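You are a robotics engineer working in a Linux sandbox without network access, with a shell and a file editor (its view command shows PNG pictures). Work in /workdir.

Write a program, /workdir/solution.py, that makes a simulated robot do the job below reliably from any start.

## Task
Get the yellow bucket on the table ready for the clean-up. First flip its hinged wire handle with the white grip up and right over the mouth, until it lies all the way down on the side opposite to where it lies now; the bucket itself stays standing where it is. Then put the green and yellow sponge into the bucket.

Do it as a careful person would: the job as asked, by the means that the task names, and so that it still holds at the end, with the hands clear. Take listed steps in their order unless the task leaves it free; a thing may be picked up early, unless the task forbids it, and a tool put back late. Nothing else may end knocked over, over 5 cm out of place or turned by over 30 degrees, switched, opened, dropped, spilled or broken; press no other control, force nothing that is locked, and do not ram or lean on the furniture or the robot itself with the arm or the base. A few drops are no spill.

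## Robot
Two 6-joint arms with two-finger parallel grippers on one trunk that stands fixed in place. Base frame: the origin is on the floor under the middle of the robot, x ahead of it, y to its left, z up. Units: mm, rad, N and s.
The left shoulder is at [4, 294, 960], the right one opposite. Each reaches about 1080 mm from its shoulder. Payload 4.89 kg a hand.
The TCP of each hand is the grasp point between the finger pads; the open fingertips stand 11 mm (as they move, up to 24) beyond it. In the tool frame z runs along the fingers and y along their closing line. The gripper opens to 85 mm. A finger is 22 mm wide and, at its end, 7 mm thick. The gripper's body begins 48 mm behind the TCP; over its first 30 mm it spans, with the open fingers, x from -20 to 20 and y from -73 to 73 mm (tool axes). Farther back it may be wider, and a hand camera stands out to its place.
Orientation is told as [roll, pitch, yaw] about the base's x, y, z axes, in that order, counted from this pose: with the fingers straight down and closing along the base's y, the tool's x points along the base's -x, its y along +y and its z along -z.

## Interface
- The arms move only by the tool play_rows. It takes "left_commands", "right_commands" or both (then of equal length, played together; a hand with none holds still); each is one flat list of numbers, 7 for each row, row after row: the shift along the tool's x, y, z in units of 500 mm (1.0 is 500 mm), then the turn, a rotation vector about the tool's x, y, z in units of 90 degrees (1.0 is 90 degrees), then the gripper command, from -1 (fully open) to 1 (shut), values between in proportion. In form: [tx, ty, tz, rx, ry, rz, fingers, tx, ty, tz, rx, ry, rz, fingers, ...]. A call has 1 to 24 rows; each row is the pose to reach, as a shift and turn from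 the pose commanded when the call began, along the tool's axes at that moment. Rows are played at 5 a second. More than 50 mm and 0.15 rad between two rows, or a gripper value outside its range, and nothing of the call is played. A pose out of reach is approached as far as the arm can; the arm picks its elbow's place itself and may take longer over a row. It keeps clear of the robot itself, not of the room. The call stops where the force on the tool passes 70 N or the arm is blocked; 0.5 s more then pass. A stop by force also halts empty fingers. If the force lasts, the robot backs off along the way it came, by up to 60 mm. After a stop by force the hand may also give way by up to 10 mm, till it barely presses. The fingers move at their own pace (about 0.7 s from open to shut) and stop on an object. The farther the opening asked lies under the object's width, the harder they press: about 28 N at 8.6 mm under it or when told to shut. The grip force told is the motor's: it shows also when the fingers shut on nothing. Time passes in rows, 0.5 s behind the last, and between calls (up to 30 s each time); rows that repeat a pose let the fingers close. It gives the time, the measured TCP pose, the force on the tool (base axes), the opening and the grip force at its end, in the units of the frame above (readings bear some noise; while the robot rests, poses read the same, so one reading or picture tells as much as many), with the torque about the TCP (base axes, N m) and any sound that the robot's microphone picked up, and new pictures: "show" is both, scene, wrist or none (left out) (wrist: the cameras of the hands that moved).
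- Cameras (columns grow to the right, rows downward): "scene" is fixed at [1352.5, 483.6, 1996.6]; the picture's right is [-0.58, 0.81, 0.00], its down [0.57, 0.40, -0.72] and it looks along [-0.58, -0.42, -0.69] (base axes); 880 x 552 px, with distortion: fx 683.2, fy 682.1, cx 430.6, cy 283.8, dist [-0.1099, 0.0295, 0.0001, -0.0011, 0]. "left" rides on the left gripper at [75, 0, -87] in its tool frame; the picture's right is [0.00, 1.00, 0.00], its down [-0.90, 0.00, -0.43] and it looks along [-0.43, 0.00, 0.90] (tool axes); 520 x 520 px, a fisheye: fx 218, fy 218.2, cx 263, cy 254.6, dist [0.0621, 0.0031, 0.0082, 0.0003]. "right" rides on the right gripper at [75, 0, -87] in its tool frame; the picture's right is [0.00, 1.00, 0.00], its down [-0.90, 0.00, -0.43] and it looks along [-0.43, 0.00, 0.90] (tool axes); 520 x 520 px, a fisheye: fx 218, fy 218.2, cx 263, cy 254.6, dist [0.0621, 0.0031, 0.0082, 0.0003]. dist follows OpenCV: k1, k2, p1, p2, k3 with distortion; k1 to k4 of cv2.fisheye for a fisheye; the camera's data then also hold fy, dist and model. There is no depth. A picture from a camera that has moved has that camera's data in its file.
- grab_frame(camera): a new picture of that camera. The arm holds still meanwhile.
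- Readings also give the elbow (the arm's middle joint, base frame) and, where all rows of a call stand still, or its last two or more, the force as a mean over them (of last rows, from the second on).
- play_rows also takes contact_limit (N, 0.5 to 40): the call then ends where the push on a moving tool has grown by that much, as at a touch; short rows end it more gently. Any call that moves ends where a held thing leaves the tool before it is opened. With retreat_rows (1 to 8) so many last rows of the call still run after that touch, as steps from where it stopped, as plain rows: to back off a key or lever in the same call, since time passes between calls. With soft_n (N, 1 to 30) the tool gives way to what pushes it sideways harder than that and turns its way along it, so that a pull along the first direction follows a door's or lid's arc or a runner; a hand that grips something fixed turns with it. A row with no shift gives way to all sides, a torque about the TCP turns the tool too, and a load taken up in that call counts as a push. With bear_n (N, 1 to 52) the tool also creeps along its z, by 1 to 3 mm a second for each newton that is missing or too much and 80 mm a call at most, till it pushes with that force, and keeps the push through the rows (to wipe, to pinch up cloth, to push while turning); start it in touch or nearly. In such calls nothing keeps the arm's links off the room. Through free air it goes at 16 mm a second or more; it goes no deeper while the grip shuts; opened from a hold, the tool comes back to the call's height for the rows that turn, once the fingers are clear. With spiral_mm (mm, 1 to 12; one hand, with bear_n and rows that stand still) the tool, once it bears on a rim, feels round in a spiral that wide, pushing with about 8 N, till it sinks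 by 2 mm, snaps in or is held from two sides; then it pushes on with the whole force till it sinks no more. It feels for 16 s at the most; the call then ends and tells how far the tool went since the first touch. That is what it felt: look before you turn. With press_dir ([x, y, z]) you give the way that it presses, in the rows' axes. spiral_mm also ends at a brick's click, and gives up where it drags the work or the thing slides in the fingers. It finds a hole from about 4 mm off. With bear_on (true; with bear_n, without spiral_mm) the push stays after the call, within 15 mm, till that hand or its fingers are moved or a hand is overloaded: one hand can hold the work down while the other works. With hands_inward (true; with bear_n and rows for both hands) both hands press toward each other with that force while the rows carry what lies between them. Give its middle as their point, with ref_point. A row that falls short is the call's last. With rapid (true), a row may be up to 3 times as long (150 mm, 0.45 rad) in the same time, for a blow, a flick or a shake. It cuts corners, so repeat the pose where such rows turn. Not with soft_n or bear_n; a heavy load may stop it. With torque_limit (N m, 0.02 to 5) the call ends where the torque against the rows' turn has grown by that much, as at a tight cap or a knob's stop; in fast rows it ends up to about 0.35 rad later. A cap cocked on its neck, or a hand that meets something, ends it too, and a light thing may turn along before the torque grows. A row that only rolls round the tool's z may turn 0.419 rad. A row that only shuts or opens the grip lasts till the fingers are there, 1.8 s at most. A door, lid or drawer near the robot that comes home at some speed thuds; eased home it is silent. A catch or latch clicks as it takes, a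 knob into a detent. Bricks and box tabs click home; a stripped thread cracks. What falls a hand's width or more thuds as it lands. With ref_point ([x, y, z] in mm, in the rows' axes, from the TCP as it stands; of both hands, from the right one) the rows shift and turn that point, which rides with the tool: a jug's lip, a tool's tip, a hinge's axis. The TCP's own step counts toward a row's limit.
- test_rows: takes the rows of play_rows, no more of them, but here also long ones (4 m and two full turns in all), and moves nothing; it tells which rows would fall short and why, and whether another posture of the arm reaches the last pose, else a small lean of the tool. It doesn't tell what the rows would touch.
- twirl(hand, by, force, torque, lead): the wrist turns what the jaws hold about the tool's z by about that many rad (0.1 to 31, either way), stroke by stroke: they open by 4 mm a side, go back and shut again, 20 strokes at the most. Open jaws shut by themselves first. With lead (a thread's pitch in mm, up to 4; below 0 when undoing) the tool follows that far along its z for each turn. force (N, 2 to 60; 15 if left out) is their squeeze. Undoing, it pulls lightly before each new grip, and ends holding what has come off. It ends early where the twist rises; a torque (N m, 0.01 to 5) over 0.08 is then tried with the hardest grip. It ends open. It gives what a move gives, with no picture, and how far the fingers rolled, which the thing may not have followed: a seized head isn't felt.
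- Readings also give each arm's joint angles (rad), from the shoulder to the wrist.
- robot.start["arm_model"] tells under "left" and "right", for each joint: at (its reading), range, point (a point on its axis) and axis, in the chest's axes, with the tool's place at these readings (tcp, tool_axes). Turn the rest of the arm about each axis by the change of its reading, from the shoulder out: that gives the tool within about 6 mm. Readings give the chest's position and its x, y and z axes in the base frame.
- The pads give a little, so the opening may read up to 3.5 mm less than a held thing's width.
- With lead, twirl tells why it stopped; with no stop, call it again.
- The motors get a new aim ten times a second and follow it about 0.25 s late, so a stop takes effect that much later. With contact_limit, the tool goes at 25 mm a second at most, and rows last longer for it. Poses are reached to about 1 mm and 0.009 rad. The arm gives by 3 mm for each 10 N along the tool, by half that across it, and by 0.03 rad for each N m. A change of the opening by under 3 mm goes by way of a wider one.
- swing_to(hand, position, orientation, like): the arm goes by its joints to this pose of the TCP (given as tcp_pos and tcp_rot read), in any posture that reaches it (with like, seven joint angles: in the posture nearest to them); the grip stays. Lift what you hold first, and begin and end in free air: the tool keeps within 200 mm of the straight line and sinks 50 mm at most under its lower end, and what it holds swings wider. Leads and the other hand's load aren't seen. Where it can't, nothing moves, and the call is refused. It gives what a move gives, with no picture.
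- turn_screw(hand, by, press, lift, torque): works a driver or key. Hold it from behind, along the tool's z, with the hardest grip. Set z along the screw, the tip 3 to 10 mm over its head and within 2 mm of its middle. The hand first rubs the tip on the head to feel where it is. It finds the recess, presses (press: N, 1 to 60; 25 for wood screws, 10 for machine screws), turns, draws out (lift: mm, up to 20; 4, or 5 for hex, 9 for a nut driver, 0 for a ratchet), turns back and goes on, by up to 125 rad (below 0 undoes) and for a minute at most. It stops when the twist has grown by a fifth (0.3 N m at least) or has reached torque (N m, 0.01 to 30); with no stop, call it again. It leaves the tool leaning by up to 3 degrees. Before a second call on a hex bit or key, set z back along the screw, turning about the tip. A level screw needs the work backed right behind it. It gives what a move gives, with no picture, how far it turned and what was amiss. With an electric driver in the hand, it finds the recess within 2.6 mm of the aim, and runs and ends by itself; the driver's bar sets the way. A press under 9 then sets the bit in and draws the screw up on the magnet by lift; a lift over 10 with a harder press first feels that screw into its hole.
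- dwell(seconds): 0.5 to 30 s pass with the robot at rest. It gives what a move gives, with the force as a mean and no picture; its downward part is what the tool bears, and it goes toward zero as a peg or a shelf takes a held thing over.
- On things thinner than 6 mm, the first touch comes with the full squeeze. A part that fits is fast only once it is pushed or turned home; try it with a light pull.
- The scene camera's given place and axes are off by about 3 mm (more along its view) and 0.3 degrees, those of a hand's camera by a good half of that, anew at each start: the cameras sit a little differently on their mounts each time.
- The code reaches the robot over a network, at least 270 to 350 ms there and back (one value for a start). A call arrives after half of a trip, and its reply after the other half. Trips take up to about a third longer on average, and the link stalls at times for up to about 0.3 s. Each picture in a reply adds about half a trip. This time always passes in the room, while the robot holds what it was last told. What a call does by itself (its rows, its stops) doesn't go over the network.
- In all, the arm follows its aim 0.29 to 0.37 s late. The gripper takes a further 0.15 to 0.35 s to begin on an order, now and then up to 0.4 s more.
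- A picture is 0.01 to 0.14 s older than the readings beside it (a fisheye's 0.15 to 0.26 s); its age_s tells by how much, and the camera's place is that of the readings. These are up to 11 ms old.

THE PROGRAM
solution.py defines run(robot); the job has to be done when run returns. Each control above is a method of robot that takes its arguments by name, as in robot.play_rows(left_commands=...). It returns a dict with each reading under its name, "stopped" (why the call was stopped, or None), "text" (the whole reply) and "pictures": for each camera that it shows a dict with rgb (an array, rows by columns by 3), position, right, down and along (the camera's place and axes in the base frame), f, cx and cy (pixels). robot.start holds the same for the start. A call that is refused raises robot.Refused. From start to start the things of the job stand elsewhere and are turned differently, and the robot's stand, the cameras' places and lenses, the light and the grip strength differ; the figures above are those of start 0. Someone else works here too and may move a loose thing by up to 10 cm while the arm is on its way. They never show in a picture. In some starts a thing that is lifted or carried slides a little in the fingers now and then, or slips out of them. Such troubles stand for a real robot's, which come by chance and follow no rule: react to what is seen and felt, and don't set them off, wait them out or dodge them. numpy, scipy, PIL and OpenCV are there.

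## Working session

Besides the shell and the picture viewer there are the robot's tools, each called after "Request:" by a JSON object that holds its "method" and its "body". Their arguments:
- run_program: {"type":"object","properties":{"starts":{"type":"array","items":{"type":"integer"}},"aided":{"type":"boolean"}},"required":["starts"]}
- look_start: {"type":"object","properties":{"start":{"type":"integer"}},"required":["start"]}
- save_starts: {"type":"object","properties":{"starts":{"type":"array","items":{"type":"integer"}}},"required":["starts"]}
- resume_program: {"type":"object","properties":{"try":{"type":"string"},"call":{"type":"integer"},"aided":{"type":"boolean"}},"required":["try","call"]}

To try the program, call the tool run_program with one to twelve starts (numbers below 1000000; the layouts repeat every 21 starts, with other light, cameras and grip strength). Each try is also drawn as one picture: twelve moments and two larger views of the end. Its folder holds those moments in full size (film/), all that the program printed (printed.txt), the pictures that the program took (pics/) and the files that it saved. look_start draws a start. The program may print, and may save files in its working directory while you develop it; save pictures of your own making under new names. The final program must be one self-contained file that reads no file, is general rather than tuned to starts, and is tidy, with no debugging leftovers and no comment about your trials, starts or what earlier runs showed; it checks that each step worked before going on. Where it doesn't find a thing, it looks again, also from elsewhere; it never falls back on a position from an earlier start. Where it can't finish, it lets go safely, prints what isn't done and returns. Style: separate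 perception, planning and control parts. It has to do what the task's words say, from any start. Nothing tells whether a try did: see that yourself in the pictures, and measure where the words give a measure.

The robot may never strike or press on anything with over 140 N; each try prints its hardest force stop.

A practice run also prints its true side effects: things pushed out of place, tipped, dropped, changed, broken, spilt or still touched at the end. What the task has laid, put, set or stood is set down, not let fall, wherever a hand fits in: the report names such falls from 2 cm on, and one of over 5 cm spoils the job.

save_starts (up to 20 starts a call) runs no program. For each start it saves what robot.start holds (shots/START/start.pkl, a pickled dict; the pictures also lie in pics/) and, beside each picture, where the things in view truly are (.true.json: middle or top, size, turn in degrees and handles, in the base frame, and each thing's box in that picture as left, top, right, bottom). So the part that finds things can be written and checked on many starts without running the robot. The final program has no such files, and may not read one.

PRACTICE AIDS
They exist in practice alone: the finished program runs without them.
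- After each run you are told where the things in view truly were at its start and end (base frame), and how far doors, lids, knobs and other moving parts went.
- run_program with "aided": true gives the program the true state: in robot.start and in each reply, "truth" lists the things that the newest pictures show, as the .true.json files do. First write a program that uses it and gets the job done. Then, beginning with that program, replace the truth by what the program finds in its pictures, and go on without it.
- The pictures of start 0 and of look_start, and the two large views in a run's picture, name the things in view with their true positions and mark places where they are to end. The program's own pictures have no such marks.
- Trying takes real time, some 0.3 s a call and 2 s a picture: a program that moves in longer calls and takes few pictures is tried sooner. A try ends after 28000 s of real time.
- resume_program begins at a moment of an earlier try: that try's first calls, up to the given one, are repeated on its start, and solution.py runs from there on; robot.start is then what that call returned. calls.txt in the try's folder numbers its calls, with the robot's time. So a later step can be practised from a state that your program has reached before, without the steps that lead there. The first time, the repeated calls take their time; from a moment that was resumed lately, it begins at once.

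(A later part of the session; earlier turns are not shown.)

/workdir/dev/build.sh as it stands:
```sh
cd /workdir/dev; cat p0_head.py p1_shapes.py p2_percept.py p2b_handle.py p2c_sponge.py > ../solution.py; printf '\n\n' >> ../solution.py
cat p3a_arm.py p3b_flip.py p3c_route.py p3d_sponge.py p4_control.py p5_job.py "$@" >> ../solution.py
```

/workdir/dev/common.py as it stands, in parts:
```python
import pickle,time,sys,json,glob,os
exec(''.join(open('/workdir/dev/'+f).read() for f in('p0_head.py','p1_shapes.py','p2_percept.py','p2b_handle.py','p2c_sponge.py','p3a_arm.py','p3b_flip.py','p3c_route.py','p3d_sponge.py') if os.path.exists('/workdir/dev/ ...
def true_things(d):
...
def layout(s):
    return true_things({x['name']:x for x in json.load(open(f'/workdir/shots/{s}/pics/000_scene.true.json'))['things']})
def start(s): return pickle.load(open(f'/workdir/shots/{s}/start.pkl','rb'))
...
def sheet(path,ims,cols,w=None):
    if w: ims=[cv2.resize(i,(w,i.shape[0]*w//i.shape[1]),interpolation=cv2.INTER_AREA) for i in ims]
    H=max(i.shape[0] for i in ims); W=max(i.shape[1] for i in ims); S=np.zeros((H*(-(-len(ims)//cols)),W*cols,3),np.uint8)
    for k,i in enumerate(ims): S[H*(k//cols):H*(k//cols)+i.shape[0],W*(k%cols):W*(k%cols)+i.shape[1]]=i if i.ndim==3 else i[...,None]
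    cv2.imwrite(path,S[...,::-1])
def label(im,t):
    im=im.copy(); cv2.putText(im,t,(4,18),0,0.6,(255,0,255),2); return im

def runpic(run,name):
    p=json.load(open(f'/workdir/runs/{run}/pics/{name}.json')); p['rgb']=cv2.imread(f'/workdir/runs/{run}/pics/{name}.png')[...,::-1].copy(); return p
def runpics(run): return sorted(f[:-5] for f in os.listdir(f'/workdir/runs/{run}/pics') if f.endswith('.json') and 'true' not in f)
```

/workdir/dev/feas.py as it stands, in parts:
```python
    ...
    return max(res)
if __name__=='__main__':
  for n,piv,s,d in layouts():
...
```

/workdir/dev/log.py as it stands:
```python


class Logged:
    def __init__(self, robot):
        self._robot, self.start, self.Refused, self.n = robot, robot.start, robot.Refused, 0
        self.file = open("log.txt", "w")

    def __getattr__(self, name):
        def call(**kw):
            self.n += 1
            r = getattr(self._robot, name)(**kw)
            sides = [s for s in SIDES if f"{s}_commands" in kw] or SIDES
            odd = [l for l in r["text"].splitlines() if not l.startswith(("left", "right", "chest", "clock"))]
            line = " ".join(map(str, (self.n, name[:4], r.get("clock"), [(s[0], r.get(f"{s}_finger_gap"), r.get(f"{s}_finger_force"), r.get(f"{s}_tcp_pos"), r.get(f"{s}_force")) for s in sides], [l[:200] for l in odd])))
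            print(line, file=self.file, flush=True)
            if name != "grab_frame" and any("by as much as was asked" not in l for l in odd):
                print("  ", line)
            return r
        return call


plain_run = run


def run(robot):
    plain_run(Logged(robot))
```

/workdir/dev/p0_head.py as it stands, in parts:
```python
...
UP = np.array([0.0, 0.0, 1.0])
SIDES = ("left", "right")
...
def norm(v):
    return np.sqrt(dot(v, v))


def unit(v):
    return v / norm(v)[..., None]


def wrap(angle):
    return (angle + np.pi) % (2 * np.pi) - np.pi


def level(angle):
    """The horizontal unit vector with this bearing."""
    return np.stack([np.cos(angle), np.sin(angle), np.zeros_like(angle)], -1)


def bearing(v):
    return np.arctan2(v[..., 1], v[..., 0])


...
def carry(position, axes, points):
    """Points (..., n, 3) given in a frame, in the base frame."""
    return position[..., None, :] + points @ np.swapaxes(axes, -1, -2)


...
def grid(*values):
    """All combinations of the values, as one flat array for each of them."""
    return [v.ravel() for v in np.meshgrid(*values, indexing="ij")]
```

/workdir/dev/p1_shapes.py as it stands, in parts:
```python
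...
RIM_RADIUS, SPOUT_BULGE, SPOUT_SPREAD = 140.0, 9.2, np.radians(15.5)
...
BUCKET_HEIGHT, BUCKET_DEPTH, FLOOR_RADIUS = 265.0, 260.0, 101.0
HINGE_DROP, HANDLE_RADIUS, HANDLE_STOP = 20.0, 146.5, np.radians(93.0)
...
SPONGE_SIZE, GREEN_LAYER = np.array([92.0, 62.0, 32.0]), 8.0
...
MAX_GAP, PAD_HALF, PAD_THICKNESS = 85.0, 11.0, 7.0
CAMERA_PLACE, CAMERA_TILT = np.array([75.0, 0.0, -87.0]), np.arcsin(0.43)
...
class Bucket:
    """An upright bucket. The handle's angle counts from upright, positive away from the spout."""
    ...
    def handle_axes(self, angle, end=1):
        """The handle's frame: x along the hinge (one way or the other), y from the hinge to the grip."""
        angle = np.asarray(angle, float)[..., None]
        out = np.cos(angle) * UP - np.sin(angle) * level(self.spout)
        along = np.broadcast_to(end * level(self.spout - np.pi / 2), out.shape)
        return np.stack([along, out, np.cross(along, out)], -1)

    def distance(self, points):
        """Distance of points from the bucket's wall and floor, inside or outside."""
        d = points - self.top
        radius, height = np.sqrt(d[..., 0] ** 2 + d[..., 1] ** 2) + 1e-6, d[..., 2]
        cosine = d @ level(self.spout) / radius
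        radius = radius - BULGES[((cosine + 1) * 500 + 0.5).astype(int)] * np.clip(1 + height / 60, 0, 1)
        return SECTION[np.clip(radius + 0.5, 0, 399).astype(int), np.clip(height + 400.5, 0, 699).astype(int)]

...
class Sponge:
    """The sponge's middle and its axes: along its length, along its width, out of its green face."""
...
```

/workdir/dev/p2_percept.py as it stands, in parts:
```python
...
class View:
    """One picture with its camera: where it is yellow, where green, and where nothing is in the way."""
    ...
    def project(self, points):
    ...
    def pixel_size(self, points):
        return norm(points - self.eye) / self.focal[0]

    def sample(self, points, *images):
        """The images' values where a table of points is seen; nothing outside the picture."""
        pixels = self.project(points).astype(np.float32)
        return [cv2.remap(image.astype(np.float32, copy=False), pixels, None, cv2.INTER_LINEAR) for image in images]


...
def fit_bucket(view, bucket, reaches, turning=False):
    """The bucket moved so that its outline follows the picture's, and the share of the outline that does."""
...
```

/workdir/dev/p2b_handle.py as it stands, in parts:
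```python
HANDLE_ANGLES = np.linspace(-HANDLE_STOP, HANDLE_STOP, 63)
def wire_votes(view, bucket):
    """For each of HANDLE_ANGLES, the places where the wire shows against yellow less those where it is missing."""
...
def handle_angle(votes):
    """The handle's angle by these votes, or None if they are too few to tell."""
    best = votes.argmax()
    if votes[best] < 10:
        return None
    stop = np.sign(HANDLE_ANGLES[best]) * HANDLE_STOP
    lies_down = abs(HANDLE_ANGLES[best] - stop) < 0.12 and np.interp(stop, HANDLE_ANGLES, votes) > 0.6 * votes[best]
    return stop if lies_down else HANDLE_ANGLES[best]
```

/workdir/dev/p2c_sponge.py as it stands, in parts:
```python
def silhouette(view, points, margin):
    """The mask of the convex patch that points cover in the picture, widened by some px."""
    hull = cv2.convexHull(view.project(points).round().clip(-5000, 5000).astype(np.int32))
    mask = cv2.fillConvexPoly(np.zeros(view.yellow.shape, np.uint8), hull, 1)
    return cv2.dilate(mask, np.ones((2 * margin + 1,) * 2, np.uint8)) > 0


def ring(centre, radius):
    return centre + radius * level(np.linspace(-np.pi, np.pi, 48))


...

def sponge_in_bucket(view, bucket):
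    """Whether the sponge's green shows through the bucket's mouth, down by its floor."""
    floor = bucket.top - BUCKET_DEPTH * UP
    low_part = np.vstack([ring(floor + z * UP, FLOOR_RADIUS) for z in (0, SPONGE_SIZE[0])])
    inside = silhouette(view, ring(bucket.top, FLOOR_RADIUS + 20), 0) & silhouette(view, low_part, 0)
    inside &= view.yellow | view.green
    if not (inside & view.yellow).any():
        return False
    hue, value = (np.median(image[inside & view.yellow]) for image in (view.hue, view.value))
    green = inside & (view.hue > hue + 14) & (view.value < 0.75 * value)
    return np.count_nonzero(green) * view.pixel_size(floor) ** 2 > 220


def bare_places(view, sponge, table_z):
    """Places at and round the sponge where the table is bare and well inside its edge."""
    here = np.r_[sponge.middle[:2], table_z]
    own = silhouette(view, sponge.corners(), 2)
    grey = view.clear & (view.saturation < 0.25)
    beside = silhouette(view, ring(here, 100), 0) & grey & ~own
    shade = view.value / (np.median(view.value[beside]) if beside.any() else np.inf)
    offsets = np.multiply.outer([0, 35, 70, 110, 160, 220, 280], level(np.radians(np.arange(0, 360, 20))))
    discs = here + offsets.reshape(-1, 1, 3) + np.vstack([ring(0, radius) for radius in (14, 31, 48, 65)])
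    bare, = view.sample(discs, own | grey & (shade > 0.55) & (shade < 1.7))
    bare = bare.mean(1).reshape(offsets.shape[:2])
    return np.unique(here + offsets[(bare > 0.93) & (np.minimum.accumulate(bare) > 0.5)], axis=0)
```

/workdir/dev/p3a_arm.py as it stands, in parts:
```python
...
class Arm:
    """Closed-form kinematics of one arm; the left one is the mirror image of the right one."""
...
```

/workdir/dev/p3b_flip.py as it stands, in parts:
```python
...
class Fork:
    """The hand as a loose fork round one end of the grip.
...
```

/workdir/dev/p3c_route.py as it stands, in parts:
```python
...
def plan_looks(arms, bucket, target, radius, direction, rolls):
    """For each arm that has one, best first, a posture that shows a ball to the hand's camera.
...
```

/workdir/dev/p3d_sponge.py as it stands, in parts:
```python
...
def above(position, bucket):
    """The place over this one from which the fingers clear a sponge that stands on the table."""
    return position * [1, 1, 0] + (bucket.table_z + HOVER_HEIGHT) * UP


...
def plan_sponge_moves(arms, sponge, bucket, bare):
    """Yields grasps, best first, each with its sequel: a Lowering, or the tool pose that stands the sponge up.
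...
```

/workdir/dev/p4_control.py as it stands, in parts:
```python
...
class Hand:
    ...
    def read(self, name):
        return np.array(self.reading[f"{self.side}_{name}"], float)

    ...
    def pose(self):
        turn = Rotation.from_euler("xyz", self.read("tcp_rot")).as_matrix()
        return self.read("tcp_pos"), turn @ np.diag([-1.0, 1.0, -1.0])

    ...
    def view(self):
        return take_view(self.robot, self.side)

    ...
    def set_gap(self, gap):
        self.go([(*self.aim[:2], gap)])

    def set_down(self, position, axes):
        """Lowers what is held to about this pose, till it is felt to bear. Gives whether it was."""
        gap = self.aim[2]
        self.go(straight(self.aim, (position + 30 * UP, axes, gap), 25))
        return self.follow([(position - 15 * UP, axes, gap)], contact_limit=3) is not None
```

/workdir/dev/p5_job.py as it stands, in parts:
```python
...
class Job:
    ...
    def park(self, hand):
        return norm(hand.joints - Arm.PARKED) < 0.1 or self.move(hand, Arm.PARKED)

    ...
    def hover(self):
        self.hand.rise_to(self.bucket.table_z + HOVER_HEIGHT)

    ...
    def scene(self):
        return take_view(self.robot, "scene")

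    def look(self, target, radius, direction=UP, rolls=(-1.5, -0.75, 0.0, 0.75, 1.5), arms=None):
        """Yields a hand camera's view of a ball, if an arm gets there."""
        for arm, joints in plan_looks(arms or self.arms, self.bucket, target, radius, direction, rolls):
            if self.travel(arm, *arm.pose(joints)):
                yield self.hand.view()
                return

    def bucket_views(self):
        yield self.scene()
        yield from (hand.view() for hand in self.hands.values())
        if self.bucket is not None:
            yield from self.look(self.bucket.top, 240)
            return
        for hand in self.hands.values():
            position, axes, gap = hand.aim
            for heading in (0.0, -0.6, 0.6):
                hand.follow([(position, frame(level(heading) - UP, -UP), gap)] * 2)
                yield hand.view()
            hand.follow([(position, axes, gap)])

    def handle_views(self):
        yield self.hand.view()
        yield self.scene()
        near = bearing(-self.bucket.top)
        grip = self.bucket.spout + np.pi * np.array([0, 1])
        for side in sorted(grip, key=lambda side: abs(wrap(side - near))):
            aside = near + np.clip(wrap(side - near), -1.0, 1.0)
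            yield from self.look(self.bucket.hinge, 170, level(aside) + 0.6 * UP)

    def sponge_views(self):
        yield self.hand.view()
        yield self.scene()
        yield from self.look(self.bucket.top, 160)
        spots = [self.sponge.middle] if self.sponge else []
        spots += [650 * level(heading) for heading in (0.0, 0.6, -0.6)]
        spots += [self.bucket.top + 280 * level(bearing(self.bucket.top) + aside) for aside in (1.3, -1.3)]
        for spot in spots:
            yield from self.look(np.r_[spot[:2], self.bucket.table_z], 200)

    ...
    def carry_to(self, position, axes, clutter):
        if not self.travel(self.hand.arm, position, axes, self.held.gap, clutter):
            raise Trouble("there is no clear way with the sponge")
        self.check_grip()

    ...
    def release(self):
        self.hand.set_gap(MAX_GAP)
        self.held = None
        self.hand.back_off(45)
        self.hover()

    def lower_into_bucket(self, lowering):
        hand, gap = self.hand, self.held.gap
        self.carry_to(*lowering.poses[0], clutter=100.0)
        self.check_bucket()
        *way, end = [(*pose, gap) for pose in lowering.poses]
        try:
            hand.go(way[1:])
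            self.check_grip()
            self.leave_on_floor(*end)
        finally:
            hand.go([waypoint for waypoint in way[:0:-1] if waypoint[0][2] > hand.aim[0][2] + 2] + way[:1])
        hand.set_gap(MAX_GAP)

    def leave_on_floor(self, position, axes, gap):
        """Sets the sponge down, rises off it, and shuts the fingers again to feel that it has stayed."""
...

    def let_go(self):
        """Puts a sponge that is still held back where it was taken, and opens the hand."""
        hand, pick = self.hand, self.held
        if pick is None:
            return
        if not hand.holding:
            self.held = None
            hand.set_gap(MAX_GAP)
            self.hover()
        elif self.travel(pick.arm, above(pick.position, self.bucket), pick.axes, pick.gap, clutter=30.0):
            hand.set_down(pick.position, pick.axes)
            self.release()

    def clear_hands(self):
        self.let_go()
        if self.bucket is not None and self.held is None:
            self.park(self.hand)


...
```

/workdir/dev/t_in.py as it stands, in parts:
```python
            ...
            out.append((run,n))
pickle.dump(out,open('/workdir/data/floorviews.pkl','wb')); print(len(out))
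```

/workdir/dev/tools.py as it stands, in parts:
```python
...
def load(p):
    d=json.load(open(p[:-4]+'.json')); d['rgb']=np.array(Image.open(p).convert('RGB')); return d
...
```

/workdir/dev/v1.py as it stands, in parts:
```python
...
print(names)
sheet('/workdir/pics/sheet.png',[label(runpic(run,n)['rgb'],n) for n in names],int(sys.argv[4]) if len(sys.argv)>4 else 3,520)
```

```bash
cd /workdir/dev; cat > t_in2.py <<'E'
from common import *
def outline_strength(view, bucket):
    """How clearly the best rectangle of the sponge's size shows on the bucket's floor, by its third best side."""
    cells = np.arange(-110, 111, 2.0)
    points = np.stack(np.meshgrid(cells, cells, [SPONGE_SIZE[2] - BUCKET_DEPTH], indexing="ij"), -1)[:, :, 0] + bucket.top
    sight = view.eye - points
    at_mouth = points + sight * (bucket.top[2] - points[..., 2:]) / sight[..., 2:]
    value, saturation, yellow = view.sample(points, view.value, view.saturation, view.yellow & view.clear)
    known = cv2.erode(((yellow > 0.99) & (norm(at_mouth - bucket.top) < RIM_RADIUS - 16)).astype(np.uint8), np.ones((5, 5)))
    images = np.stack([np.log(value + 0.02), saturation], -1)
    slopes = np.stack(np.gradient(images, axis=(0, 1)), -1) * known[..., None, None]
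    x, y = grid(*[np.arange(-64, 65, 3.0)] * 2)
    middles = np.c_[x, y][np.hypot(x, y) < 66]
    best = (0,)
    for yaw in np.radians(np.arange(0, 180, 5)):
        sides = []
        for k in range(4):
            out, along = level(yaw + k * np.pi / 2)[:2], level(yaw + (k + 1) * np.pi / 2)[:2]
            side = out * SPONGE_SIZE[k % 2] / 2 + np.outer(np.linspace(-0.4, 0.4, 9) * SPONGE_SIZE[1 - k % 2], along)
            across = np.maximum(norm(slopes @ out) - norm(slopes @ along), 0).astype(np.float32)
            across = cv2.dilate(across, np.ones((3, 3)))
            at = ((middles[:, None] + side + 110) / 2).astype(np.float32)
            sides.append(np.percentile(cv2.remap(across, at[..., 1], at[..., 0], cv2.INTER_LINEAR), 25, axis=1))
        sides = np.sort(sides, 0)
        i = sides[1].argmax()
        if sides[1, i] > best[0]: best = (sides[1, i], sides[:, i])
    return best, value, saturation
if __name__=='__main__':
    res=[]; t=time.time()
    for run,n in pickle.load(open('/workdir/data/floorviews.pkl','rb')):
        s=int(run.split('start')[1]); b,_=layout(s%21); v=View(runpic(run,n))
        best,val,sat=outline_strength(v,b)
        res.append((best[0],run,n,sponge_in_bucket(v,b),val,sat))
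    print((time.time()-t)/len(res))
    res.sort(key=lambda r:-r[0])
    pos=[r for r in res if r[1]=='021_start77777' and int(r[2][:3])>=73]
    neg=[r for r in res if not(r[1]=='021_start77777' and int(r[2][:3])>=73) and not r[3]]
    print('pos',[round(float(r[0]),3) for r in pos]); print('neg',[(round(float(r[0]),3),r[1],r[2]) for r in neg[:12]])
    im=lambda r: label(np.repeat(cv2.resize((np.clip(r[4]/1.1,0,1)*255).astype(np.uint8),(222,222))[...,None],3,-1),f"{r[0]:.3f}")
    sheet('/workdir/pics/sheet.png',[im(r) for r in pos[:3]+pos[-3:]+neg[:12]],6)
E
python t_in2.py
```

```text
0.5387793919831244
pos [0.098, 0.097, 0.093, 0.093, 0.093, 0.093, 0.093, 0.092, 0.092, 0.092, 0.092, 0.092, 0.092, 0.092, 0.092, 0.091, 0.091, 0.09, 0.09, 0.09, 0.09, 0.089, 0.089, 0.089, 0.089, 0.089, 0.089, 0.089, 0.089, 0.089, 0.088, 0.088, 0.087, 0.087, 0.087, 0.087, 0.087, 0.087, 0.087, 0.084, 0.083, 0.083, 0.082, 0.082, 0.082, 0.082, 0.082, 0.081, 0.081, 0.081, 0.079, 0.071, 0.07, 0.07]
neg [(0.015, '019_start101', '074_left'), (0.007, '020_start110', '063_right'), (0.005, '019_start100', '069_right'), (0.005, '021_start119', '066_right'), (0.005, '021_start77777', '065_right'), (0.004, '028_start904211', '076_right'), (0.004, '028_start77777', '064_right'), (0.004, '027_start77777', '065_right'), (0.004, '021_start77777', '011_right'), (0.004, '028_start77777', '011_right'), (0.004, '027_start77777', '011_right'), (0.003, '021_start77777', '009_right')]
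```

View /workdir/pics/sheet.png

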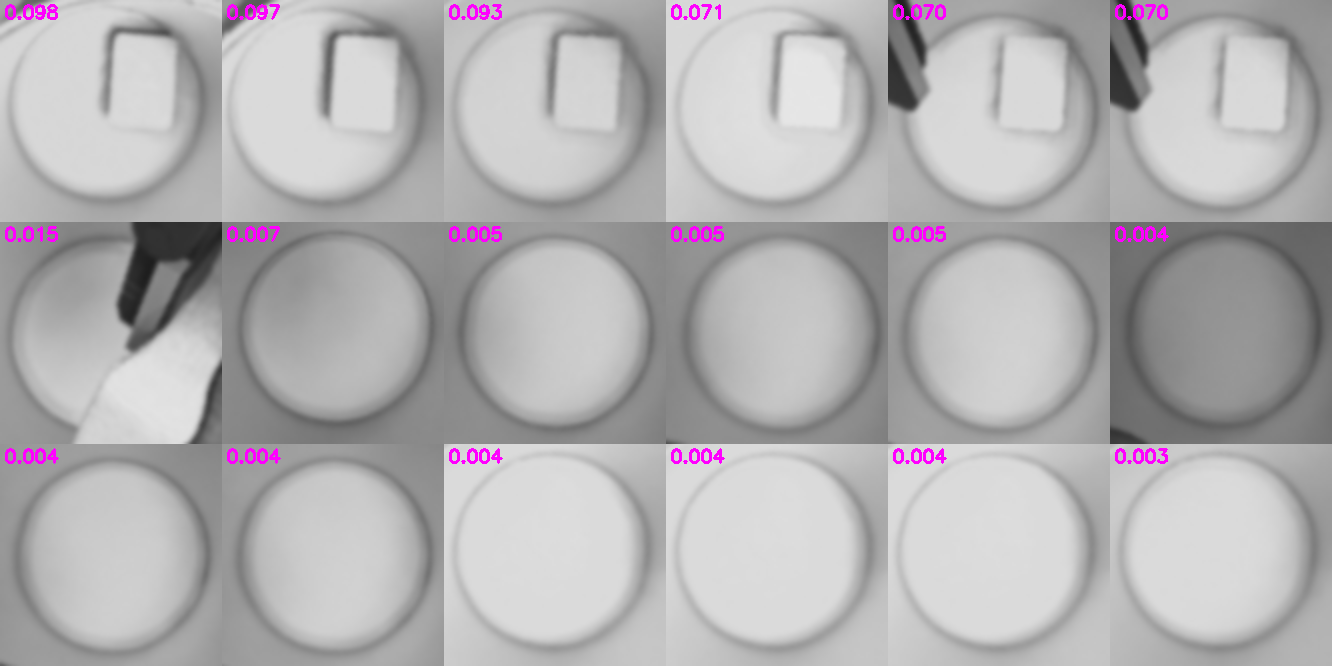

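```bash
cd /workdir/dev; cat > t_in3.py <<'E'
from common import *
def floor_edges(view, bucket):
    """The area of sharp edges on the part of the bucket's floor that is in sight; the bare floor has none."""
    cells = np.arange(-80, 81, 2.0)
    offsets = np.stack(np.meshgrid(cells, cells, [0.0]), -1)[:, :, 0]
    points = bucket.top - BUCKET_DEPTH * UP + offsets
    at_mouth = points + (view.eye - points) * BUCKET_DEPTH / max(view.eye[2] - bucket.floor_z, 1)
    value, yellow = view.sample(points, view.value, view.yellow)
    in_sight = (yellow > 0.99) & (norm(offsets) < FLOOR_RADIUS - 15) & (norm(at_mouth - bucket.top) < RIM_RADIUS - 25)
    in_sight = cv2.erode(in_sight.astype(np.uint8), np.ones((7, 7), np.uint8)) > 0
    sl=np.hypot(*np.gradient(np.log(value + 0.02), 2.0))
    return [4 * np.count_nonzero(in_sight & (sl > t)) for t in (0.012,0.018,0.025)]
res=[]
for run in sorted(os.listdir('/workdir/runs')):
    if not run[:3] in ('019','020','021','028'): continue
    s=int(run.split('start')[1]); b,_=layout(s%21)
    for n in runpics(run):
        if run=='021_start77777' and int(n[:3])>250: break
        v=View(runpic(run,n)); res.append((floor_edges(v,b),run,n,sponge_in_bucket(v,b)))
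res.sort(key=lambda r:-r[0][1])
ispos=lambda r:r[1]=='021_start77777' and int(r[2][:3])>=73
print(len(res),'pos',[(r[0][1],r[2][4]) for r in res if ispos(r)])
print('neg',[r[:3] for r in res if not ispos(r) and not r[3]][:14])
E
python t_in3.py
```

```text
987 pos [(np.int64(2672), 'r'), (np.int64(2508), 'r'), (np.int64(2408), 'r'), (np.int64(2352), 'r'), (np.int64(2292), 'r'), (np.int64(2292), 'r'), (np.int64(2268), 'r'), (np.int64(2172), 'r'), (np.int64(2152), 'r'), (np.int64(2124), 'r'), (np.int64(2104), 'r'), (np.int64(2104), 'r'), (np.int64(2088), 'r'), (np.int64(2080), 'r'), (np.int64(1996), 'r'), (np.int64(1996), 'r'), (np.int64(1980), 'r'), (np.int64(1940), 'r'), (np.int64(1868), 'r'), (np.int64(1848), 'r'), (np.int64(1836), 'r'), (np.int64(1836), 'r'), (np.int64(1720), 'r'), (np.int64(1656), 'r'), (np.int64(0), 's'), (np.int64(0), 'l'), (np.int64(0), 'r'), (np.int64(0), 'l'), (np.int64(0), 'r'), (np.int64(0), 'l'), (np.int64(0), 'r'), (np.int64(0), 'r'), (np.int64(0), 'r'), (np.int64(0), 's'), (np.int64(0), 'l'), (np.int64(0), 'r'), (np.int64(0), 'l'), (np.int64(0), 'r'), (np.int64(0), 'l'), (np.int64(0), 'r'), (np.int64(0), 's'), (np.int64(0), 's'), (np.int64(0), 's'), (np.int64(0), 'l'), (np.int64(0), 'r'), (np.int64(0), 'l'), (np.int64(0), 'r'), (np.int64(0), 'l'), (np.int64(0), 'r'), (np.int64(0), 's'), (np.int64(0), 's'), (np.int64(0), 's'), (np.int64(0), 'l'), (np.int64(0), 'r'), (np.int64(0), 'l'), (np.int64(0), 'r'), (np.int64(0), 'l'), (np.int64(0), 'r'), (np.int64(0), 's'), (np.int64(0), 's'), (np.int64(0), 's'), (np.int64(0), 'l'), (np.int64(0), 'r'), (np.int64(0), 'l'), (np.int64(0), 'r'), (np.int64(0), 'l'), (np.int64(0), 'r'), (np.int64(0), 's'), (np.int64(0), 's'), (np.int64(0), 's'), (np.int64(0), 'l'), (np.int64(0), 'r'), (np.int64(0), 'l')]
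neg [([np.int64(772), np.int64(528), np.int64(348)], '020_start109', '062_left'), ([np.int64(580), np.int64(264), np.int64(56)], '019_start101', '074_left'), ([np.int64(176), np.int64(16), np.int64(0)], '021_start137', '000_scene'), ([np.int64(188), np.int64(16), np.int64(0)], '021_start137', '001_scene'), ([np.int64(168), np.int64(12), np.int64(0)], '021_start137', '010_scene'), ([np.int64(192), np.int64(12), np.int64(0)], '021_start137', '013_scene'), ([np.int64(164), np.int64(12), np.int64(0)], '021_start137', '030_scene'), ([np.int64(228), np.int64(8), np.int64(0)], '019_start102', '013_scene'), ([np.int64(224), np.int64(4), np.int64(0)], '019_start102', '000_scene'), ([np.int64(224), np.int64(4), np.int64(0)], '019_start102', '001_scene'), ([np.int64(228), np.int64(4), np.int64(0)], '019_start102', '010_scene'), ([np.int64(40), np.int64(4), np.int64(0)], '021_start120', '033_right'), ([np.int64(0), np.int64(0), np.int64(0)], '019_start100', '000_left'), ([np.int64(0), np.int64(0), np.int64(0)], '019_start100', '000_right')]
```

```bash
cd /workdir/dev; python - <<'E'
s=open('p2c_sponge.py').read()
a=s.index('def sponge_in_bucket'); b=s.index('def bare_places')
new='''def green_in_bucket(view, bucket):
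    """The area of green that shows through the bucket's mouth, down by its floor."""
    floor = bucket.top - BUCKET_DEPTH * UP
    low_part = np.vstack([ring(floor + z * UP, FLOOR_RADIUS) for z in (0, SPONGE_SIZE[0])])
    inside = silhouette(view, ring(bucket.top, FLOOR_RADIUS + 20), 0) & silhouette(view, low_part, 0)
    inside &= view.yellow | view.green
    if not (inside & view.yellow).any():
        return 0.0
    hue, value = (np.median(image[inside & view.yellow]) for image in (view.hue, view.value))
    green = inside & (view.hue > hue + 14) & (view.value < 0.75 * value)
    return np.count_nonzero(green) * view.pixel_size(floor) ** 2


def edges_in_bucket(view, bucket):
    """The area of sharp edges, yellow on yellow, on the bucket's floor; the bare floor has none."""
    cell = 2.0
    offsets = np.stack(np.meshgrid(*[np.arange(-80, 81, cell)] * 2, [0.0]), -1)[:, :, 0]
    points = bucket.top - BUCKET_DEPTH * UP + offsets
    at_mouth = points + (view.eye - points) * BUCKET_DEPTH / max(view.eye[2] - bucket.floor_z, 1)
    value, yellow = view.sample(points, view.value, view.yellow)
    in_sight = (yellow > 0.99) & (norm(offsets) < FLOOR_RADIUS - 15) & (norm(at_mouth - bucket.top) < RIM_RADIUS - 25)
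    in_sight = cv2.erode(in_sight.astype(np.uint8), np.ones((7, 7), np.uint8)) > 0
    return np.count_nonzero(in_sight & (np.hypot(*np.gradient(np.log(value + 0.02), cell)) > 0.018)) * cell ** 2


def sponge_in_bucket(view, bucket):
    """Whether the sponge shows in the bucket: by its green, or by its edges if that side is down."""
    return green_in_bucket(view, bucket) > 220 or edges_in_bucket(view, bucket) > 600


'''
open('p2c_sponge.py','w').write(s[:a]+new+s[b:])
E
cat > t_h.py <<'E'
from common import *
for run in sys.argv[1:]:
    s=int(run.split('start')[1]); b,_=layout(s%21); ims=[]
    for n in runpics(run):
        if not 25<=int(n[:3])<=58: continue
        p=runpic(run,n); v=View(p); w=wire_votes(v,b)
        print(n,'support %.2f'%fit_bucket(v,b,(10,6,4))[1],'goal',w[:3],'best',w.max(),round(np.degrees(HANDLE_ANGLES[w.argmax()])))
        im=p['rgb']
        if not v.fisheye:
            c=v.project(b.top-80*UP).astype(int); im=cv2.resize(np.pad(im,((200,200),(200,200),(0,0)))[c[1]+70:c[1]+330,c[0]+70:c[0]+330],(520,520))
        ims.append(label(im,n))
sheet('/workdir/pics/sheet.png',ims,4,390)
E
python t_h.py 028_start31415
```

```text
025_right support 0.97 goal [0 0 0] best 2 -81
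026_scene support 0.62 goal [0 0 0] best 0 -93
030_right support 0.91 goal [0 0 0] best 0 -93
033_right support 0.95 goal [5 5 5] best 5 -93
034_scene support 0.57 goal [14 14 13] best 14 -93
037_right support 0.94 goal [0 0 0] best 0 -93
041_right support 0.97 goal [0 0 0] best 0 -93
042_scene support 0.90 goal [14 14 13] best 14 -93
043_right support 0.97 goal [0 0 0] best 0 -93
044_right support 0.97 goal [0 0 0] best 0 -93
045_scene support 0.90 goal [15 14 14] best 15 -93
046_right support 0.97 goal [0 0 0] best 0 -93
047_right support 0.97 goal [0 0 0] best 0 -93
048_scene support 0.90 goal [14 14 13] best 14 -93
054_left support 0.99 goal [0 0 0] best 0 -93
058_left support 0.22 goal [0. 0. 0.] best 0.0 -93
```

View /workdir/pics/sheet.png

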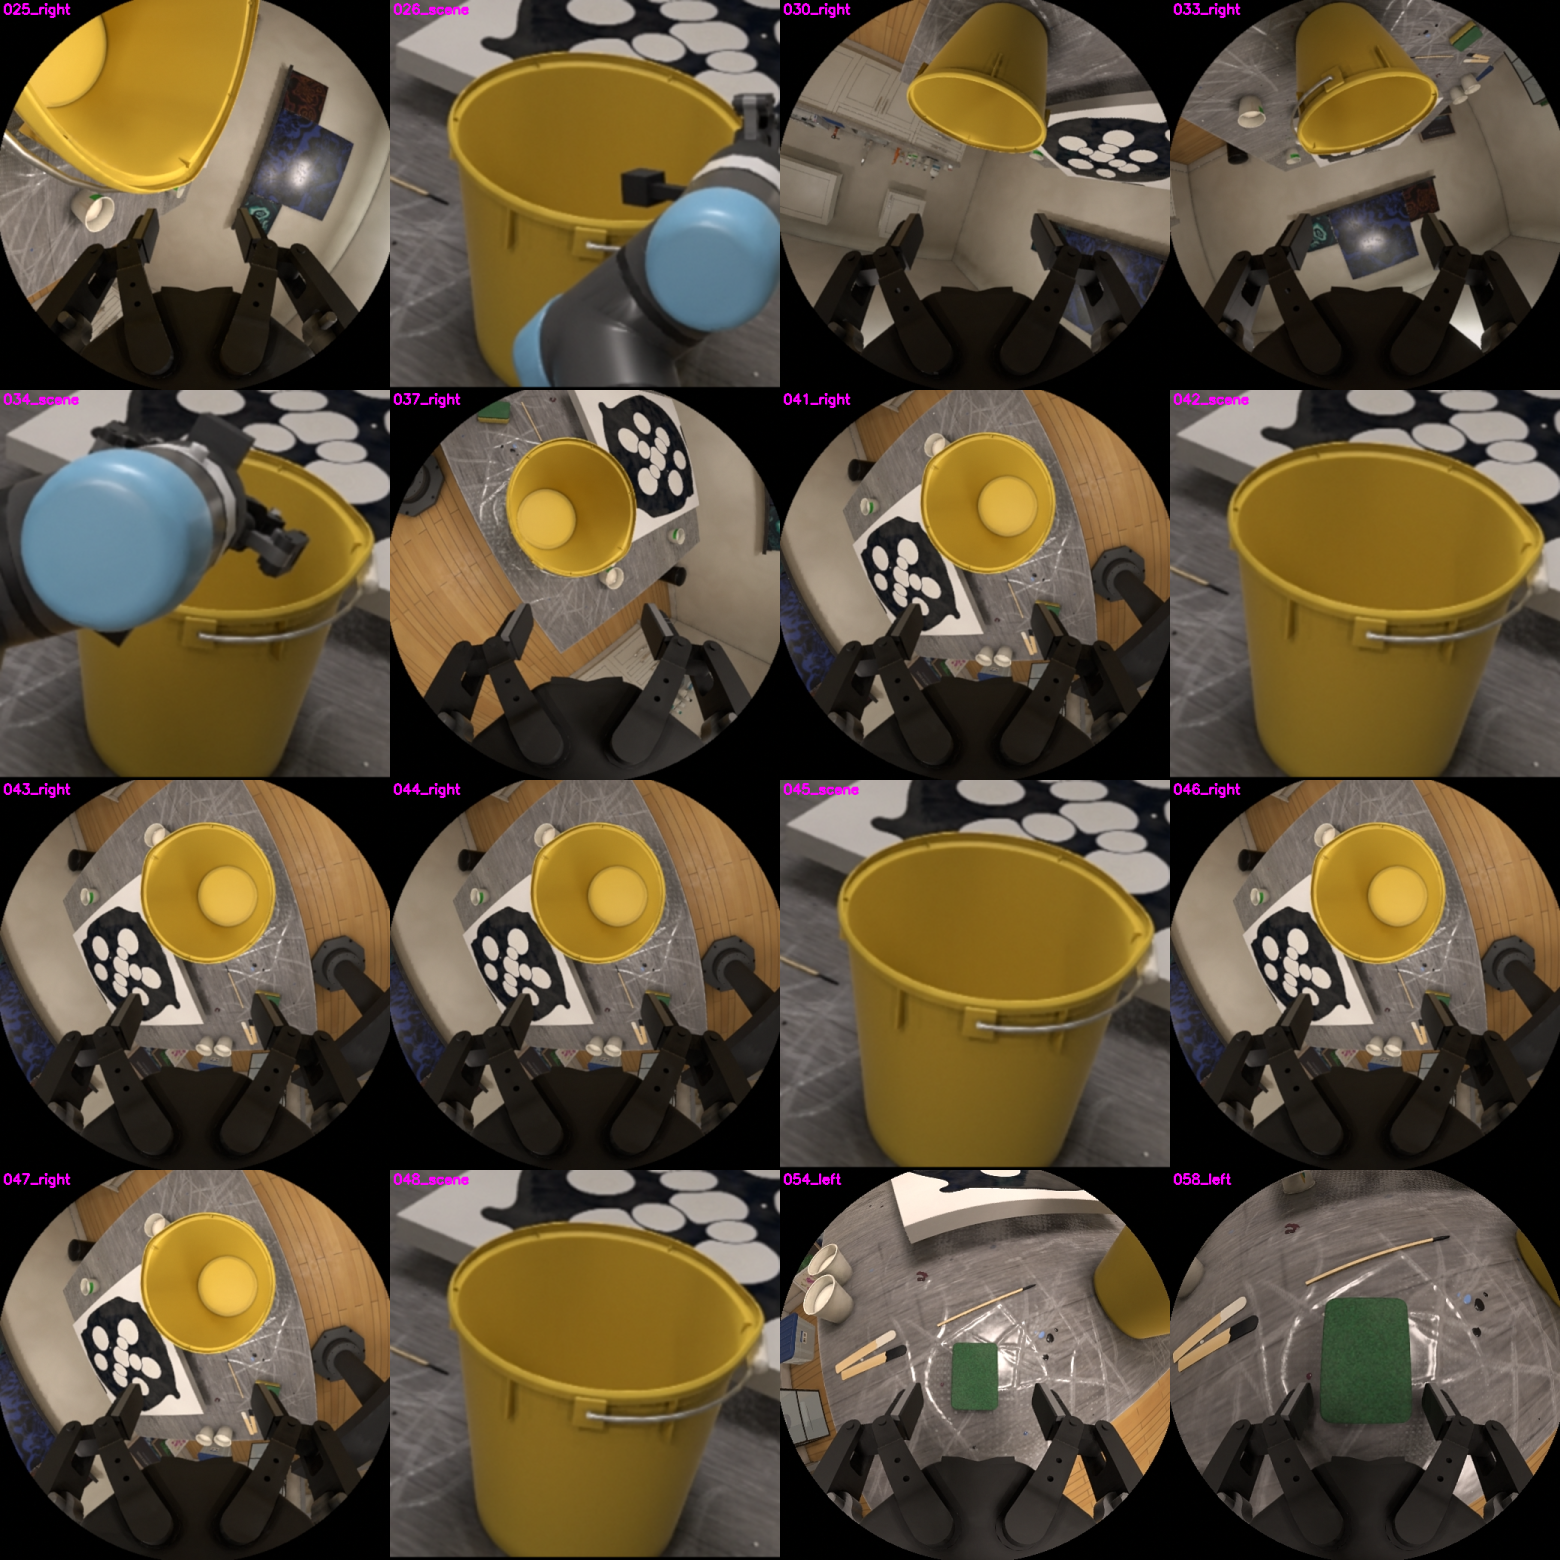

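```bash
cd /workdir/dev; cat > t_h2.py <<'E'
from common import *
def count(eye,b,angle):
    around=np.radians(np.arange(12,169,2.0)); pts=carry(b.hinge,b.handle_axes(angle),HANDLE_RADIUS*level(around)); s=unit(eye-pts)
    seen=(b.distance(pts[:,None]+np.arange(6,330,3)[:,None]*s[:,None])>1).all(1)
    t=carry(np.zeros(3),b.handle_axes(angle),level(around+np.pi/2)); n=unit(np.cross(t,s))
    back=np.ones(len(pts),bool)
    for d in(-10,10): back&=(b.distance((pts+d*n)[:,None]-np.arange(-30,330,3)[:,None]*s[:,None])<0).any(1)
    return int((seen&back).sum())
for s in (15,11,20,9,18,6,12):
    b0,_=layout(s); st=start(s); arms=[Arm(st,x) for x in SIDES]; near=bearing(-b0.top)
    print(s,b0.top[:2])
    for up in (0.6,):
      for aside in (0,1.0,-1.0,1.6,-1.6,2.0,-2.0):
        l=plan_looks(arms,b0,b0.hinge,170,level(near+aside)+up*UP,(-1.5,-.75,0,.75,1.5))
        arm,q=l[0]; p,a=arm.pose(q); eye=p+a@CAMERA_PLACE; d=eye-b0.hinge
        print('  ',aside,arm.side[0],'az %4.0f el %3.0f d %3.0f'%(np.degrees(wrap(bearing(d)-near)),np.degrees(np.arcsin(d[2]/norm(d))),norm(d)),[count(eye,Bucket(b0.top,near+np.radians(y)),-HANDLE_STOP) for y in range(0,360,30)])
E
python t_h2.py
```

```text
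15 [1025. -240.]
   0 l az   -1 el  26 d 340 [30, 30, 24, 9, 0, 0, 0, 0, 0, 10, 25, 30]
   1.0 r az   64 el  26 d 340 [23, 30, 30, 30, 26, 12, 0, 0, 0, 0, 0, 8]
   -1.0 l az  -61 el  26 d 340 [24, 9, 0, 0, 0, 0, 0, 10, 25, 30, 30, 30]
   1.6 r az   84 el  26 d 340 [13, 28, 30, 30, 30, 22, 7, 0, 0, 0, 0, 0]
   -1.6 l az  -61 el  26 d 340 [24, 9, 0, 0, 0, 0, 0, 10, 25, 30, 30, 30]
   2.0 r az   84 el  26 d 340 [13, 28, 30, 30, 30, 22, 7, 0, 0, 0, 0, 0]
   -2.0 l az  -61 el  26 d 340 [24, 9, 0, 0, 0, 0, 0, 10, 25, 30, 30, 30]
11 [ 991. -157.]
   0 l az   -3 el  26 d 340 [30, 30, 23, 8, 0, 0, 0, 0, 0, 11, 26, 30]
   1.0 r az   65 el  26 d 340 [22, 30, 30, 30, 27, 12, 0, 0, 0, 0, 0, 7]
   -1.0 l az  -63 el  26 d 340 [23, 8, 0, 0, 0, 0, 0, 11, 26, 30, 30, 30]
   1.6 r az   85 el  26 d 340 [12, 27, 30, 30, 30, 22, 7, 0, 0, 0, 0, 0]
   -1.6 l az  -63 el  26 d 340 [23, 8, 0, 0, 0, 0, 0, 11, 26, 30, 30, 30]
   2.0 r az   85 el  26 d 340 [12, 27, 30, 30, 30, 22, 7, 0, 0, 0, 0, 0]
   -2.0 l az  -63 el  26 d 340 [23, 8, 0, 0, 0, 0, 0, 11, 26, 30, 30, 30]
20 [905. -96.]
   0 l az   -5 el  26 d 340 [30, 30, 22, 7, 0, 0, 0, 0, 0, 12, 27, 30]
   1.0 r az   67 el  26 d 340 [21, 30, 30, 30, 28, 13, 0, 0, 0, 0, 0, 6]
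   -1.0 l az  -65 el  26 d 340 [22, 7, 0, 0, 0, 0, 0, 12, 27, 30, 30, 30]
   1.6 r az   87 el  26 d 340 [11, 26, 30, 30, 30, 23, 8, 0, 0, 0, 0, 0]
   -1.6 l az  -85 el  26 d 340 [12, 0, 0, 0, 0, 0, 7, 22, 30, 30, 30, 27]
   2.0 r az   87 el  38 d 340 [8, 23, 24, 24, 24, 20, 5, 0, 0, 0, 0, 0]
   -2.0 l az  -85 el  26 d 340 [12, 0, 0, 0, 0, 0, 7, 22, 30, 30, 30, 27]
9 [ 931. -134.]
   0 l az   -4 el  26 d 340 [30, 30, 22, 8, 0, 0, 0, 0, 0, 12, 27, 30]
   1.0 r az   66 el  26 d 340 [21, 30, 30, 30, 28, 13, 0, 0, 0, 0, 0, 7]
   -1.0 l az  -64 el  26 d 340 [22, 8, 0, 0, 0, 0, 0, 12, 27, 30, 30, 30]
   1.6 r az   86 el  26 d 340 [12, 26, 30, 30, 30, 23, 8, 0, 0, 0, 0, 0]
   -1.6 l az  -84 el  26 d 340 [13, 0, 0, 0, 0, 0, 7, 22, 30, 30, 30, 27]
   2.0 r az   86 el  38 d 340 [8, 23, 24, 24, 24, 20, 5, 0, 0, 0, 0, 0]
   -2.0 l az  -64 el  38 d 340 [19, 5, 0, 0, 0, 0, 0, 9, 24, 24, 24, 24]
18 [909. -33.]
   0 l az   -6 el  26 d 340 [31, 31, 22, 7, 0, 0, 0, 0, 0, 13, 28, 31]
   1.0 r az   67 el  26 d 340 [21, 30, 30, 30, 28, 13, 0, 0, 0, 0, 0, 6]
   -1.0 l az  -66 el  26 d 340 [22, 7, 0, 0, 0, 0, 0, 13, 28, 31, 31, 31]
   1.6 r az   87 el  26 d 340 [11, 26, 30, 30, 30, 23, 8, 0, 0, 0, 0, 0]
   -1.6 l az  -86 el  26 d 340 [12, 0, 0, 0, 0, 0, 8, 23, 31, 31, 31, 27]
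   2.0 r az   87 el  26 d 340 [11, 26, 30, 30, 30, 23, 8, 0, 0, 0, 0, 0]
   -2.0 l az  -86 el  26 d 340 [12, 0, 0, 0, 0, 0, 8, 23, 31, 31, 31, 27]
6 [711. -68.]
   0 r az   -6 el  26 d 340 [30, 30, 22, 7, 0, 0, 0, 0, 0, 13, 28, 30]
   1.0 r az   54 el  26 d 340 [28, 30, 30, 30, 22, 7, 0, 0, 0, 0, 0, 13]
   -1.0 l az  -51 el  26 d 340 [29, 14, 0, 0, 0, 0, 0, 5, 20, 30, 30, 30]
   1.6 r az   94 el  26 d 340 [8, 23, 31, 30, 30, 27, 12, 0, 0, 0, 0, 0]
   -1.6 l az  -91 el  26 d 340 [9, 0, 0, 0, 0, 0, 10, 25, 30, 30, 30, 24]
   2.0 r az  114 el  26 d 340 [0, 13, 28, 30, 30, 30, 22, 7, 0, 0, 0, 0]
   -2.0 l az  -91 el  26 d 340 [9, 0, 0, 0, 0, 0, 10, 25, 30, 30, 30, 24]
12 [752.  37.]
   0 l az    8 el  26 d 340 [30, 30, 29, 14, 0, 0, 0, 0, 0, 6, 21, 30]
   1.0 r az   51 el  26 d 340 [29, 30, 30, 30, 20, 5, 0, 0, 0, 0, 0, 14]
   -1.0 l az  -52 el  26 d 340 [29, 14, 0, 0, 0, 0, 0, 6, 21, 30, 30, 30]
   1.6 r az   91 el  26 d 340 [9, 24, 30, 30, 30, 25, 10, 0, 0, 0, 0, 0]
   -1.6 l az  -92 el  26 d 340 [9, 0, 0, 0, 0, 0, 11, 26, 30, 30, 31, 24]
   2.0 r az   91 el  26 d 340 [9, 24, 30, 30, 30, 25, 10, 0, 0, 0, 0, 0]
   -2.0 l az  -92 el  38 d 340 [6, 0, 0, 0, 0, 0, 8, 22, 24, 24, 24, 21]
```

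```bash
cd /workdir/dev; cat > t_h3.py <<'E'
from common import *
for run,names in (('028_start31415',['025_right','026_scene','030_right','033_right','037_right','042_scene']),):
    s=int(run.split('start')[1]); b,_=layout(s%21); tot=0
    for n in names:
        w=wire_votes(View(runpic(run,n)),b); tot=tot+w
        print(n,w[::2].astype(int).tolist())
    print(np.degrees(HANDLE_ANGLES[::2]).round().astype(int).tolist())
E
python t_h3.py; cd ..; python - <<'E'
import glob,json
for f in sorted(glob.glob('runs/0[12][0189]_*/pics/000_scene.json'),key=lambda f:int(f.split('start')[1].split('/')[0])%21):
    s=int(f.split('start')[1].split('/')[0]); 
    if s>=100: print(s%21,s,[round(x) for x in json.load(open(f))['position']],end='; ')
E
```

```text
025_right [0, 0, 2, 0, 1, 0, 0, 0, -4, -3, 0, 0, 0, 0, 0, 0, 0, 0, 0, 0, 0, 0, 0, 0, 0, 0, 0, 0, 0, 0, 0, 0]
026_scene [0, 0, 0, 0, 0, 0, 0, -13, -20, -19, -16, -19, -22, -23, -27, -27, -27, -27, -27, -28, -28, -28, -27, -28, -28, -25, -28, -26, -21, -18, -18, -17]
030_right [0, 0, 0, 0, 0, 0, 0, 0, 0, 0, 0, 0, 0, 0, 0, 0, 0, 0, 0, 0, 0, 0, 0, 0, 0, -29, -42, -45, -40, -17, -30, -29]
033_right [5, 5, 4, 1, -4, -8, -12, -13, -13, -14, -14, -14, -13, -12, -14, -14, -14, -14, -15, -15, -16, -17, -16, -16, -19, -20, -20, -21, -16, -15, -14, -14]
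037_right [0, 0, 0, 0, 0, 0, 0, 0, 0, 0, 0, -8, -18, -22, -25, -29, -32, -35, -42, -37, -34, -32, -29, -25, -18, -13, 0, 0, 0, 0, 0, 0]
042_scene [14, 13, 3, -14, -26, -27, -27, -28, -28, -28, -27, -27, -28, -27, -27, -27, -27, -27, -27, -28, -28, -28, -28, -27, -28, -27, -29, -27, -21, -18, -18, -17]
[-93, -87, -81, -75, -69, -63, -57, -51, -45, -39, -33, -27, -21, -15, -9, -3, 3, 9, 15, 21, 27, 33, 39, 45, 51, 57, 63, 69, 75, 81, 87, 93]
0 105 [1007, -508, 1779]; 1 106 [1236, 391, 1689]; 2 107 [684, 781, 1792]; 2 55001 [1154, -305, 1903]; 3 108 [1224, 111, 1777]; 3 5001 [878, 599, 1711]; 4 271828 [1348, 371, 1558]; 4 109 [886, -615, 1729]; 5 110 [1109, 574, 1564]; 6 111 [565, 652, 1715]; 7 112 [1189, -172, 1846]; 8 113 [782, 667, 1762]; 9 114 [1133, 524, 1641]; 9 660123 [1223, 210, 1794]; 10 115 [1242, 446, 1562]; 11 137 [1039, -758, 1774]; 11 116 [1330, -276, 1889]; 12 117 [1118, 224, 1722]; 13 118 [1182, -10, 1873]; 14 77777 [1446, 35, 1622]; 14 77777 [1446, 35, 1622]; 14 904211 [1003, -556, 1892]; 14 119 [1278, 134, 1797]; 15 120 [1329, -656, 1700]; 16 100 [1253, 361, 1669]; 17 101 [791, 638, 1912]; 18 102 [1040, -498, 1783]; 18 12345 [732, 788, 1540]; 19 103 [816, 791, 1731]; 20 104 [1367, -103, 1755]; 20 31415 [626, -852, 1585]; 20 480017 [1116, -533, 1792]; 
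```

```bash
cd /workdir/dev; python - <<'E'
s=open('p5_job.py').read()
a=s.index('    def handle_views'); b=s.index('    def sponge_views')
s=s[:a]+'''    def handle_views(self):
        yield self.hand.view()
        self.park(self.hand)
        yield self.scene()
        for aside in (0.0, 1.5, -1.5):
            yield from self.look(self.bucket.hinge, 170, level(bearing(-self.bucket.top) + aside) + 0.6 * UP)

'''+s[b:]
s=s.replace('''            self.leave_on_floor(*end)
        finally:''','''            self.leave_on_floor(*end)
        except Trouble:
            self.bucket_in_scene = None
            raise
        finally:''')
open('p5_job.py','w').write(s)
s=open('p2b_handle.py').read()
s=s.replace('''    if votes[best] < 10:
        return None
''','''    rival = votes[abs(HANDLE_ANGLES - HANDLE_ANGLES[best]) > 0.45].max()
    if votes[best] < max(4, rival + 10):
        return None
''')
open('p2b_handle.py','w').write(s)
E
cat > t_mv.py <<'E'
from common import *
import functools
rng=np.random.default_rng(0); real=plan_lowering; bad=0; n=0
for s in range(int(sys.argv[1]),21,2):
    b,sp=layout(s); st=start(s); arms=[Arm(st,x) for x in SIDES]
    cache={a.side:real(a,b) for a in arms}
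    plan_lowering=lambda arm,bucket:cache[arm.side]
    row=[]
    for k in range(8):
        d=100*level(bearing(b.top-sp.middle)+k*np.pi/4); turn=Rotation.from_rotvec(rng.uniform(-.5,.5)*UP).as_matrix()
        m=Sponge(sp.middle+d,turn@sp.axes)
        bare=np.r_[m.middle[:2],780.]+np.multiply.outer([0,35,70,110,160],level(np.radians(np.arange(0,360,40)))).reshape(-1,3)
        r=next(plan_sponge_moves(arms,m,b,bare),None); n+=1; bad+=r is None
        row.append(('-' if r is None else r[0].arm.side[0])+str(int(norm((m.middle-b.top)[:2]))))
    print(s,row,flush=True)
print(bad,n)
E
python t_mv.py 0 > /tmp/a.txt & python t_mv.py 1 > /tmp/b.txt; wait; cat /tmp/a.txt /tmp/b.txt
```

```text
0 ['r408', 'r443', 'l518', 'l583', 'l608', 'r583', 'r518', 'r443']
2 ['r528', 'r561', 'r635', 'l702', 'l728', 'l702', 'l635', 'l561']
4 ['r365', 'l401', 'l476', 'l541', 'l565', 'l541', 'l476', 'r401']
6 ['r254', 'r292', 'r368', 'l430', 'l454', 'l430', 'r368', 'r292']
8 ['l445', 'r480', 'l554', 'l620', 'l645', 'l620', 'r554', 'r480']
10 ['r232', 'l271', 'l347', 'l409', 'l432', 'r409', 'r347', 'r271']
12 ['r187', 'r228', 'r304', 'l365', 'l387', 'l365', 'r304', 'r228']
14 ['r451', 'r486', 'l560', 'l626', 'l651', 'l626', 'r560', 'r486']
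16 ['r191', 'r232', 'r308', 'l369', 'r391', 'r369', 'r308', 'l232']
18 ['l187', 'l228', 'l304', 'l365', 'l387', 'l365', 'l304', 'l228']
20 ['l304', 'l340', 'l416', 'l480', 'r504', 'l480', 'l416', 'l340']
0 88
1 ['l257', 'l295', 'l370', 'l433', 'l457', 'l433', 'l370', 'l295']
3 ['r276', 'r313', 'r389', 'r452', 'r476', 'r452', 'r389', 'r313']
5 ['r316', 'l353', 'l428', 'l492', 'l516', 'l492', 'r428', 'r353']
7 ['r253', 'l291', 'r367', 'r430', 'r453', 'r430', 'r367', 'r291']
9 ['l316', 'l352', 'l428', 'l492', 'l516', 'r492', 'r428', 'r352']
11 ['l411', 'l446', 'l521', 'l586', 'l611', 'l586', 'l521', 'l446']
13 ['r309', 'l346', 'l421', 'r485', 'l509', 'r485', 'l421', 'r346']
15 ['l571', 'l605', 'r679', 'r745', 'l771', 'r745', 'r679', 'l605']
17 ['r486', 'r520', 'l594', 'r660', 'l686', 'l660', 'l594', 'l520']
19 ['l459', 'l494', 'l568', 'l634', 'l659', 'l634', 'l568', 'l494']
0 80
```

```bash
cd /workdir/dev; python - <<'E'
s=open('p5_job.py').read()
a=s.index('    def let_go'); b=s.index('    def clear_hands')
s=s[:a]+'''    def let_go(self):
        """Puts a sponge that is still held back where it was taken, and opens the hand."""
        hand, pick = self.hand, self.held
        if pick is not None and hand.holding:
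            self.carry_to(above(pick.position, self.bucket), pick.axes, clutter=0.0)
            hand.set_down(pick.position, pick.axes)
            self.release()
        elif hand.aim[2] < Fork.GAP:
            self.held = None
            hand.set_gap(MAX_GAP)
            self.hover()

'''+s[b:]
s=s.replace("if self.bucket is not None and self.held is None:\n            self.park","if self.bucket is not None:\n            self.park")
open('p5_job.py','w').write(s)
E
sh build.sh log.py; cd ..; python -c "import solution"; python -c "
print([(s,s%21) for s in (77798,480038,200,20301,333333,909,45678,150150,7007,818181)])"
```

```text
[(77798, 14), (480038, 20), (200, 11), (20301, 15), (333333, 0), (909, 6), (45678, 3), (150150, 0), (7007, 14), (818181, 0)]
```

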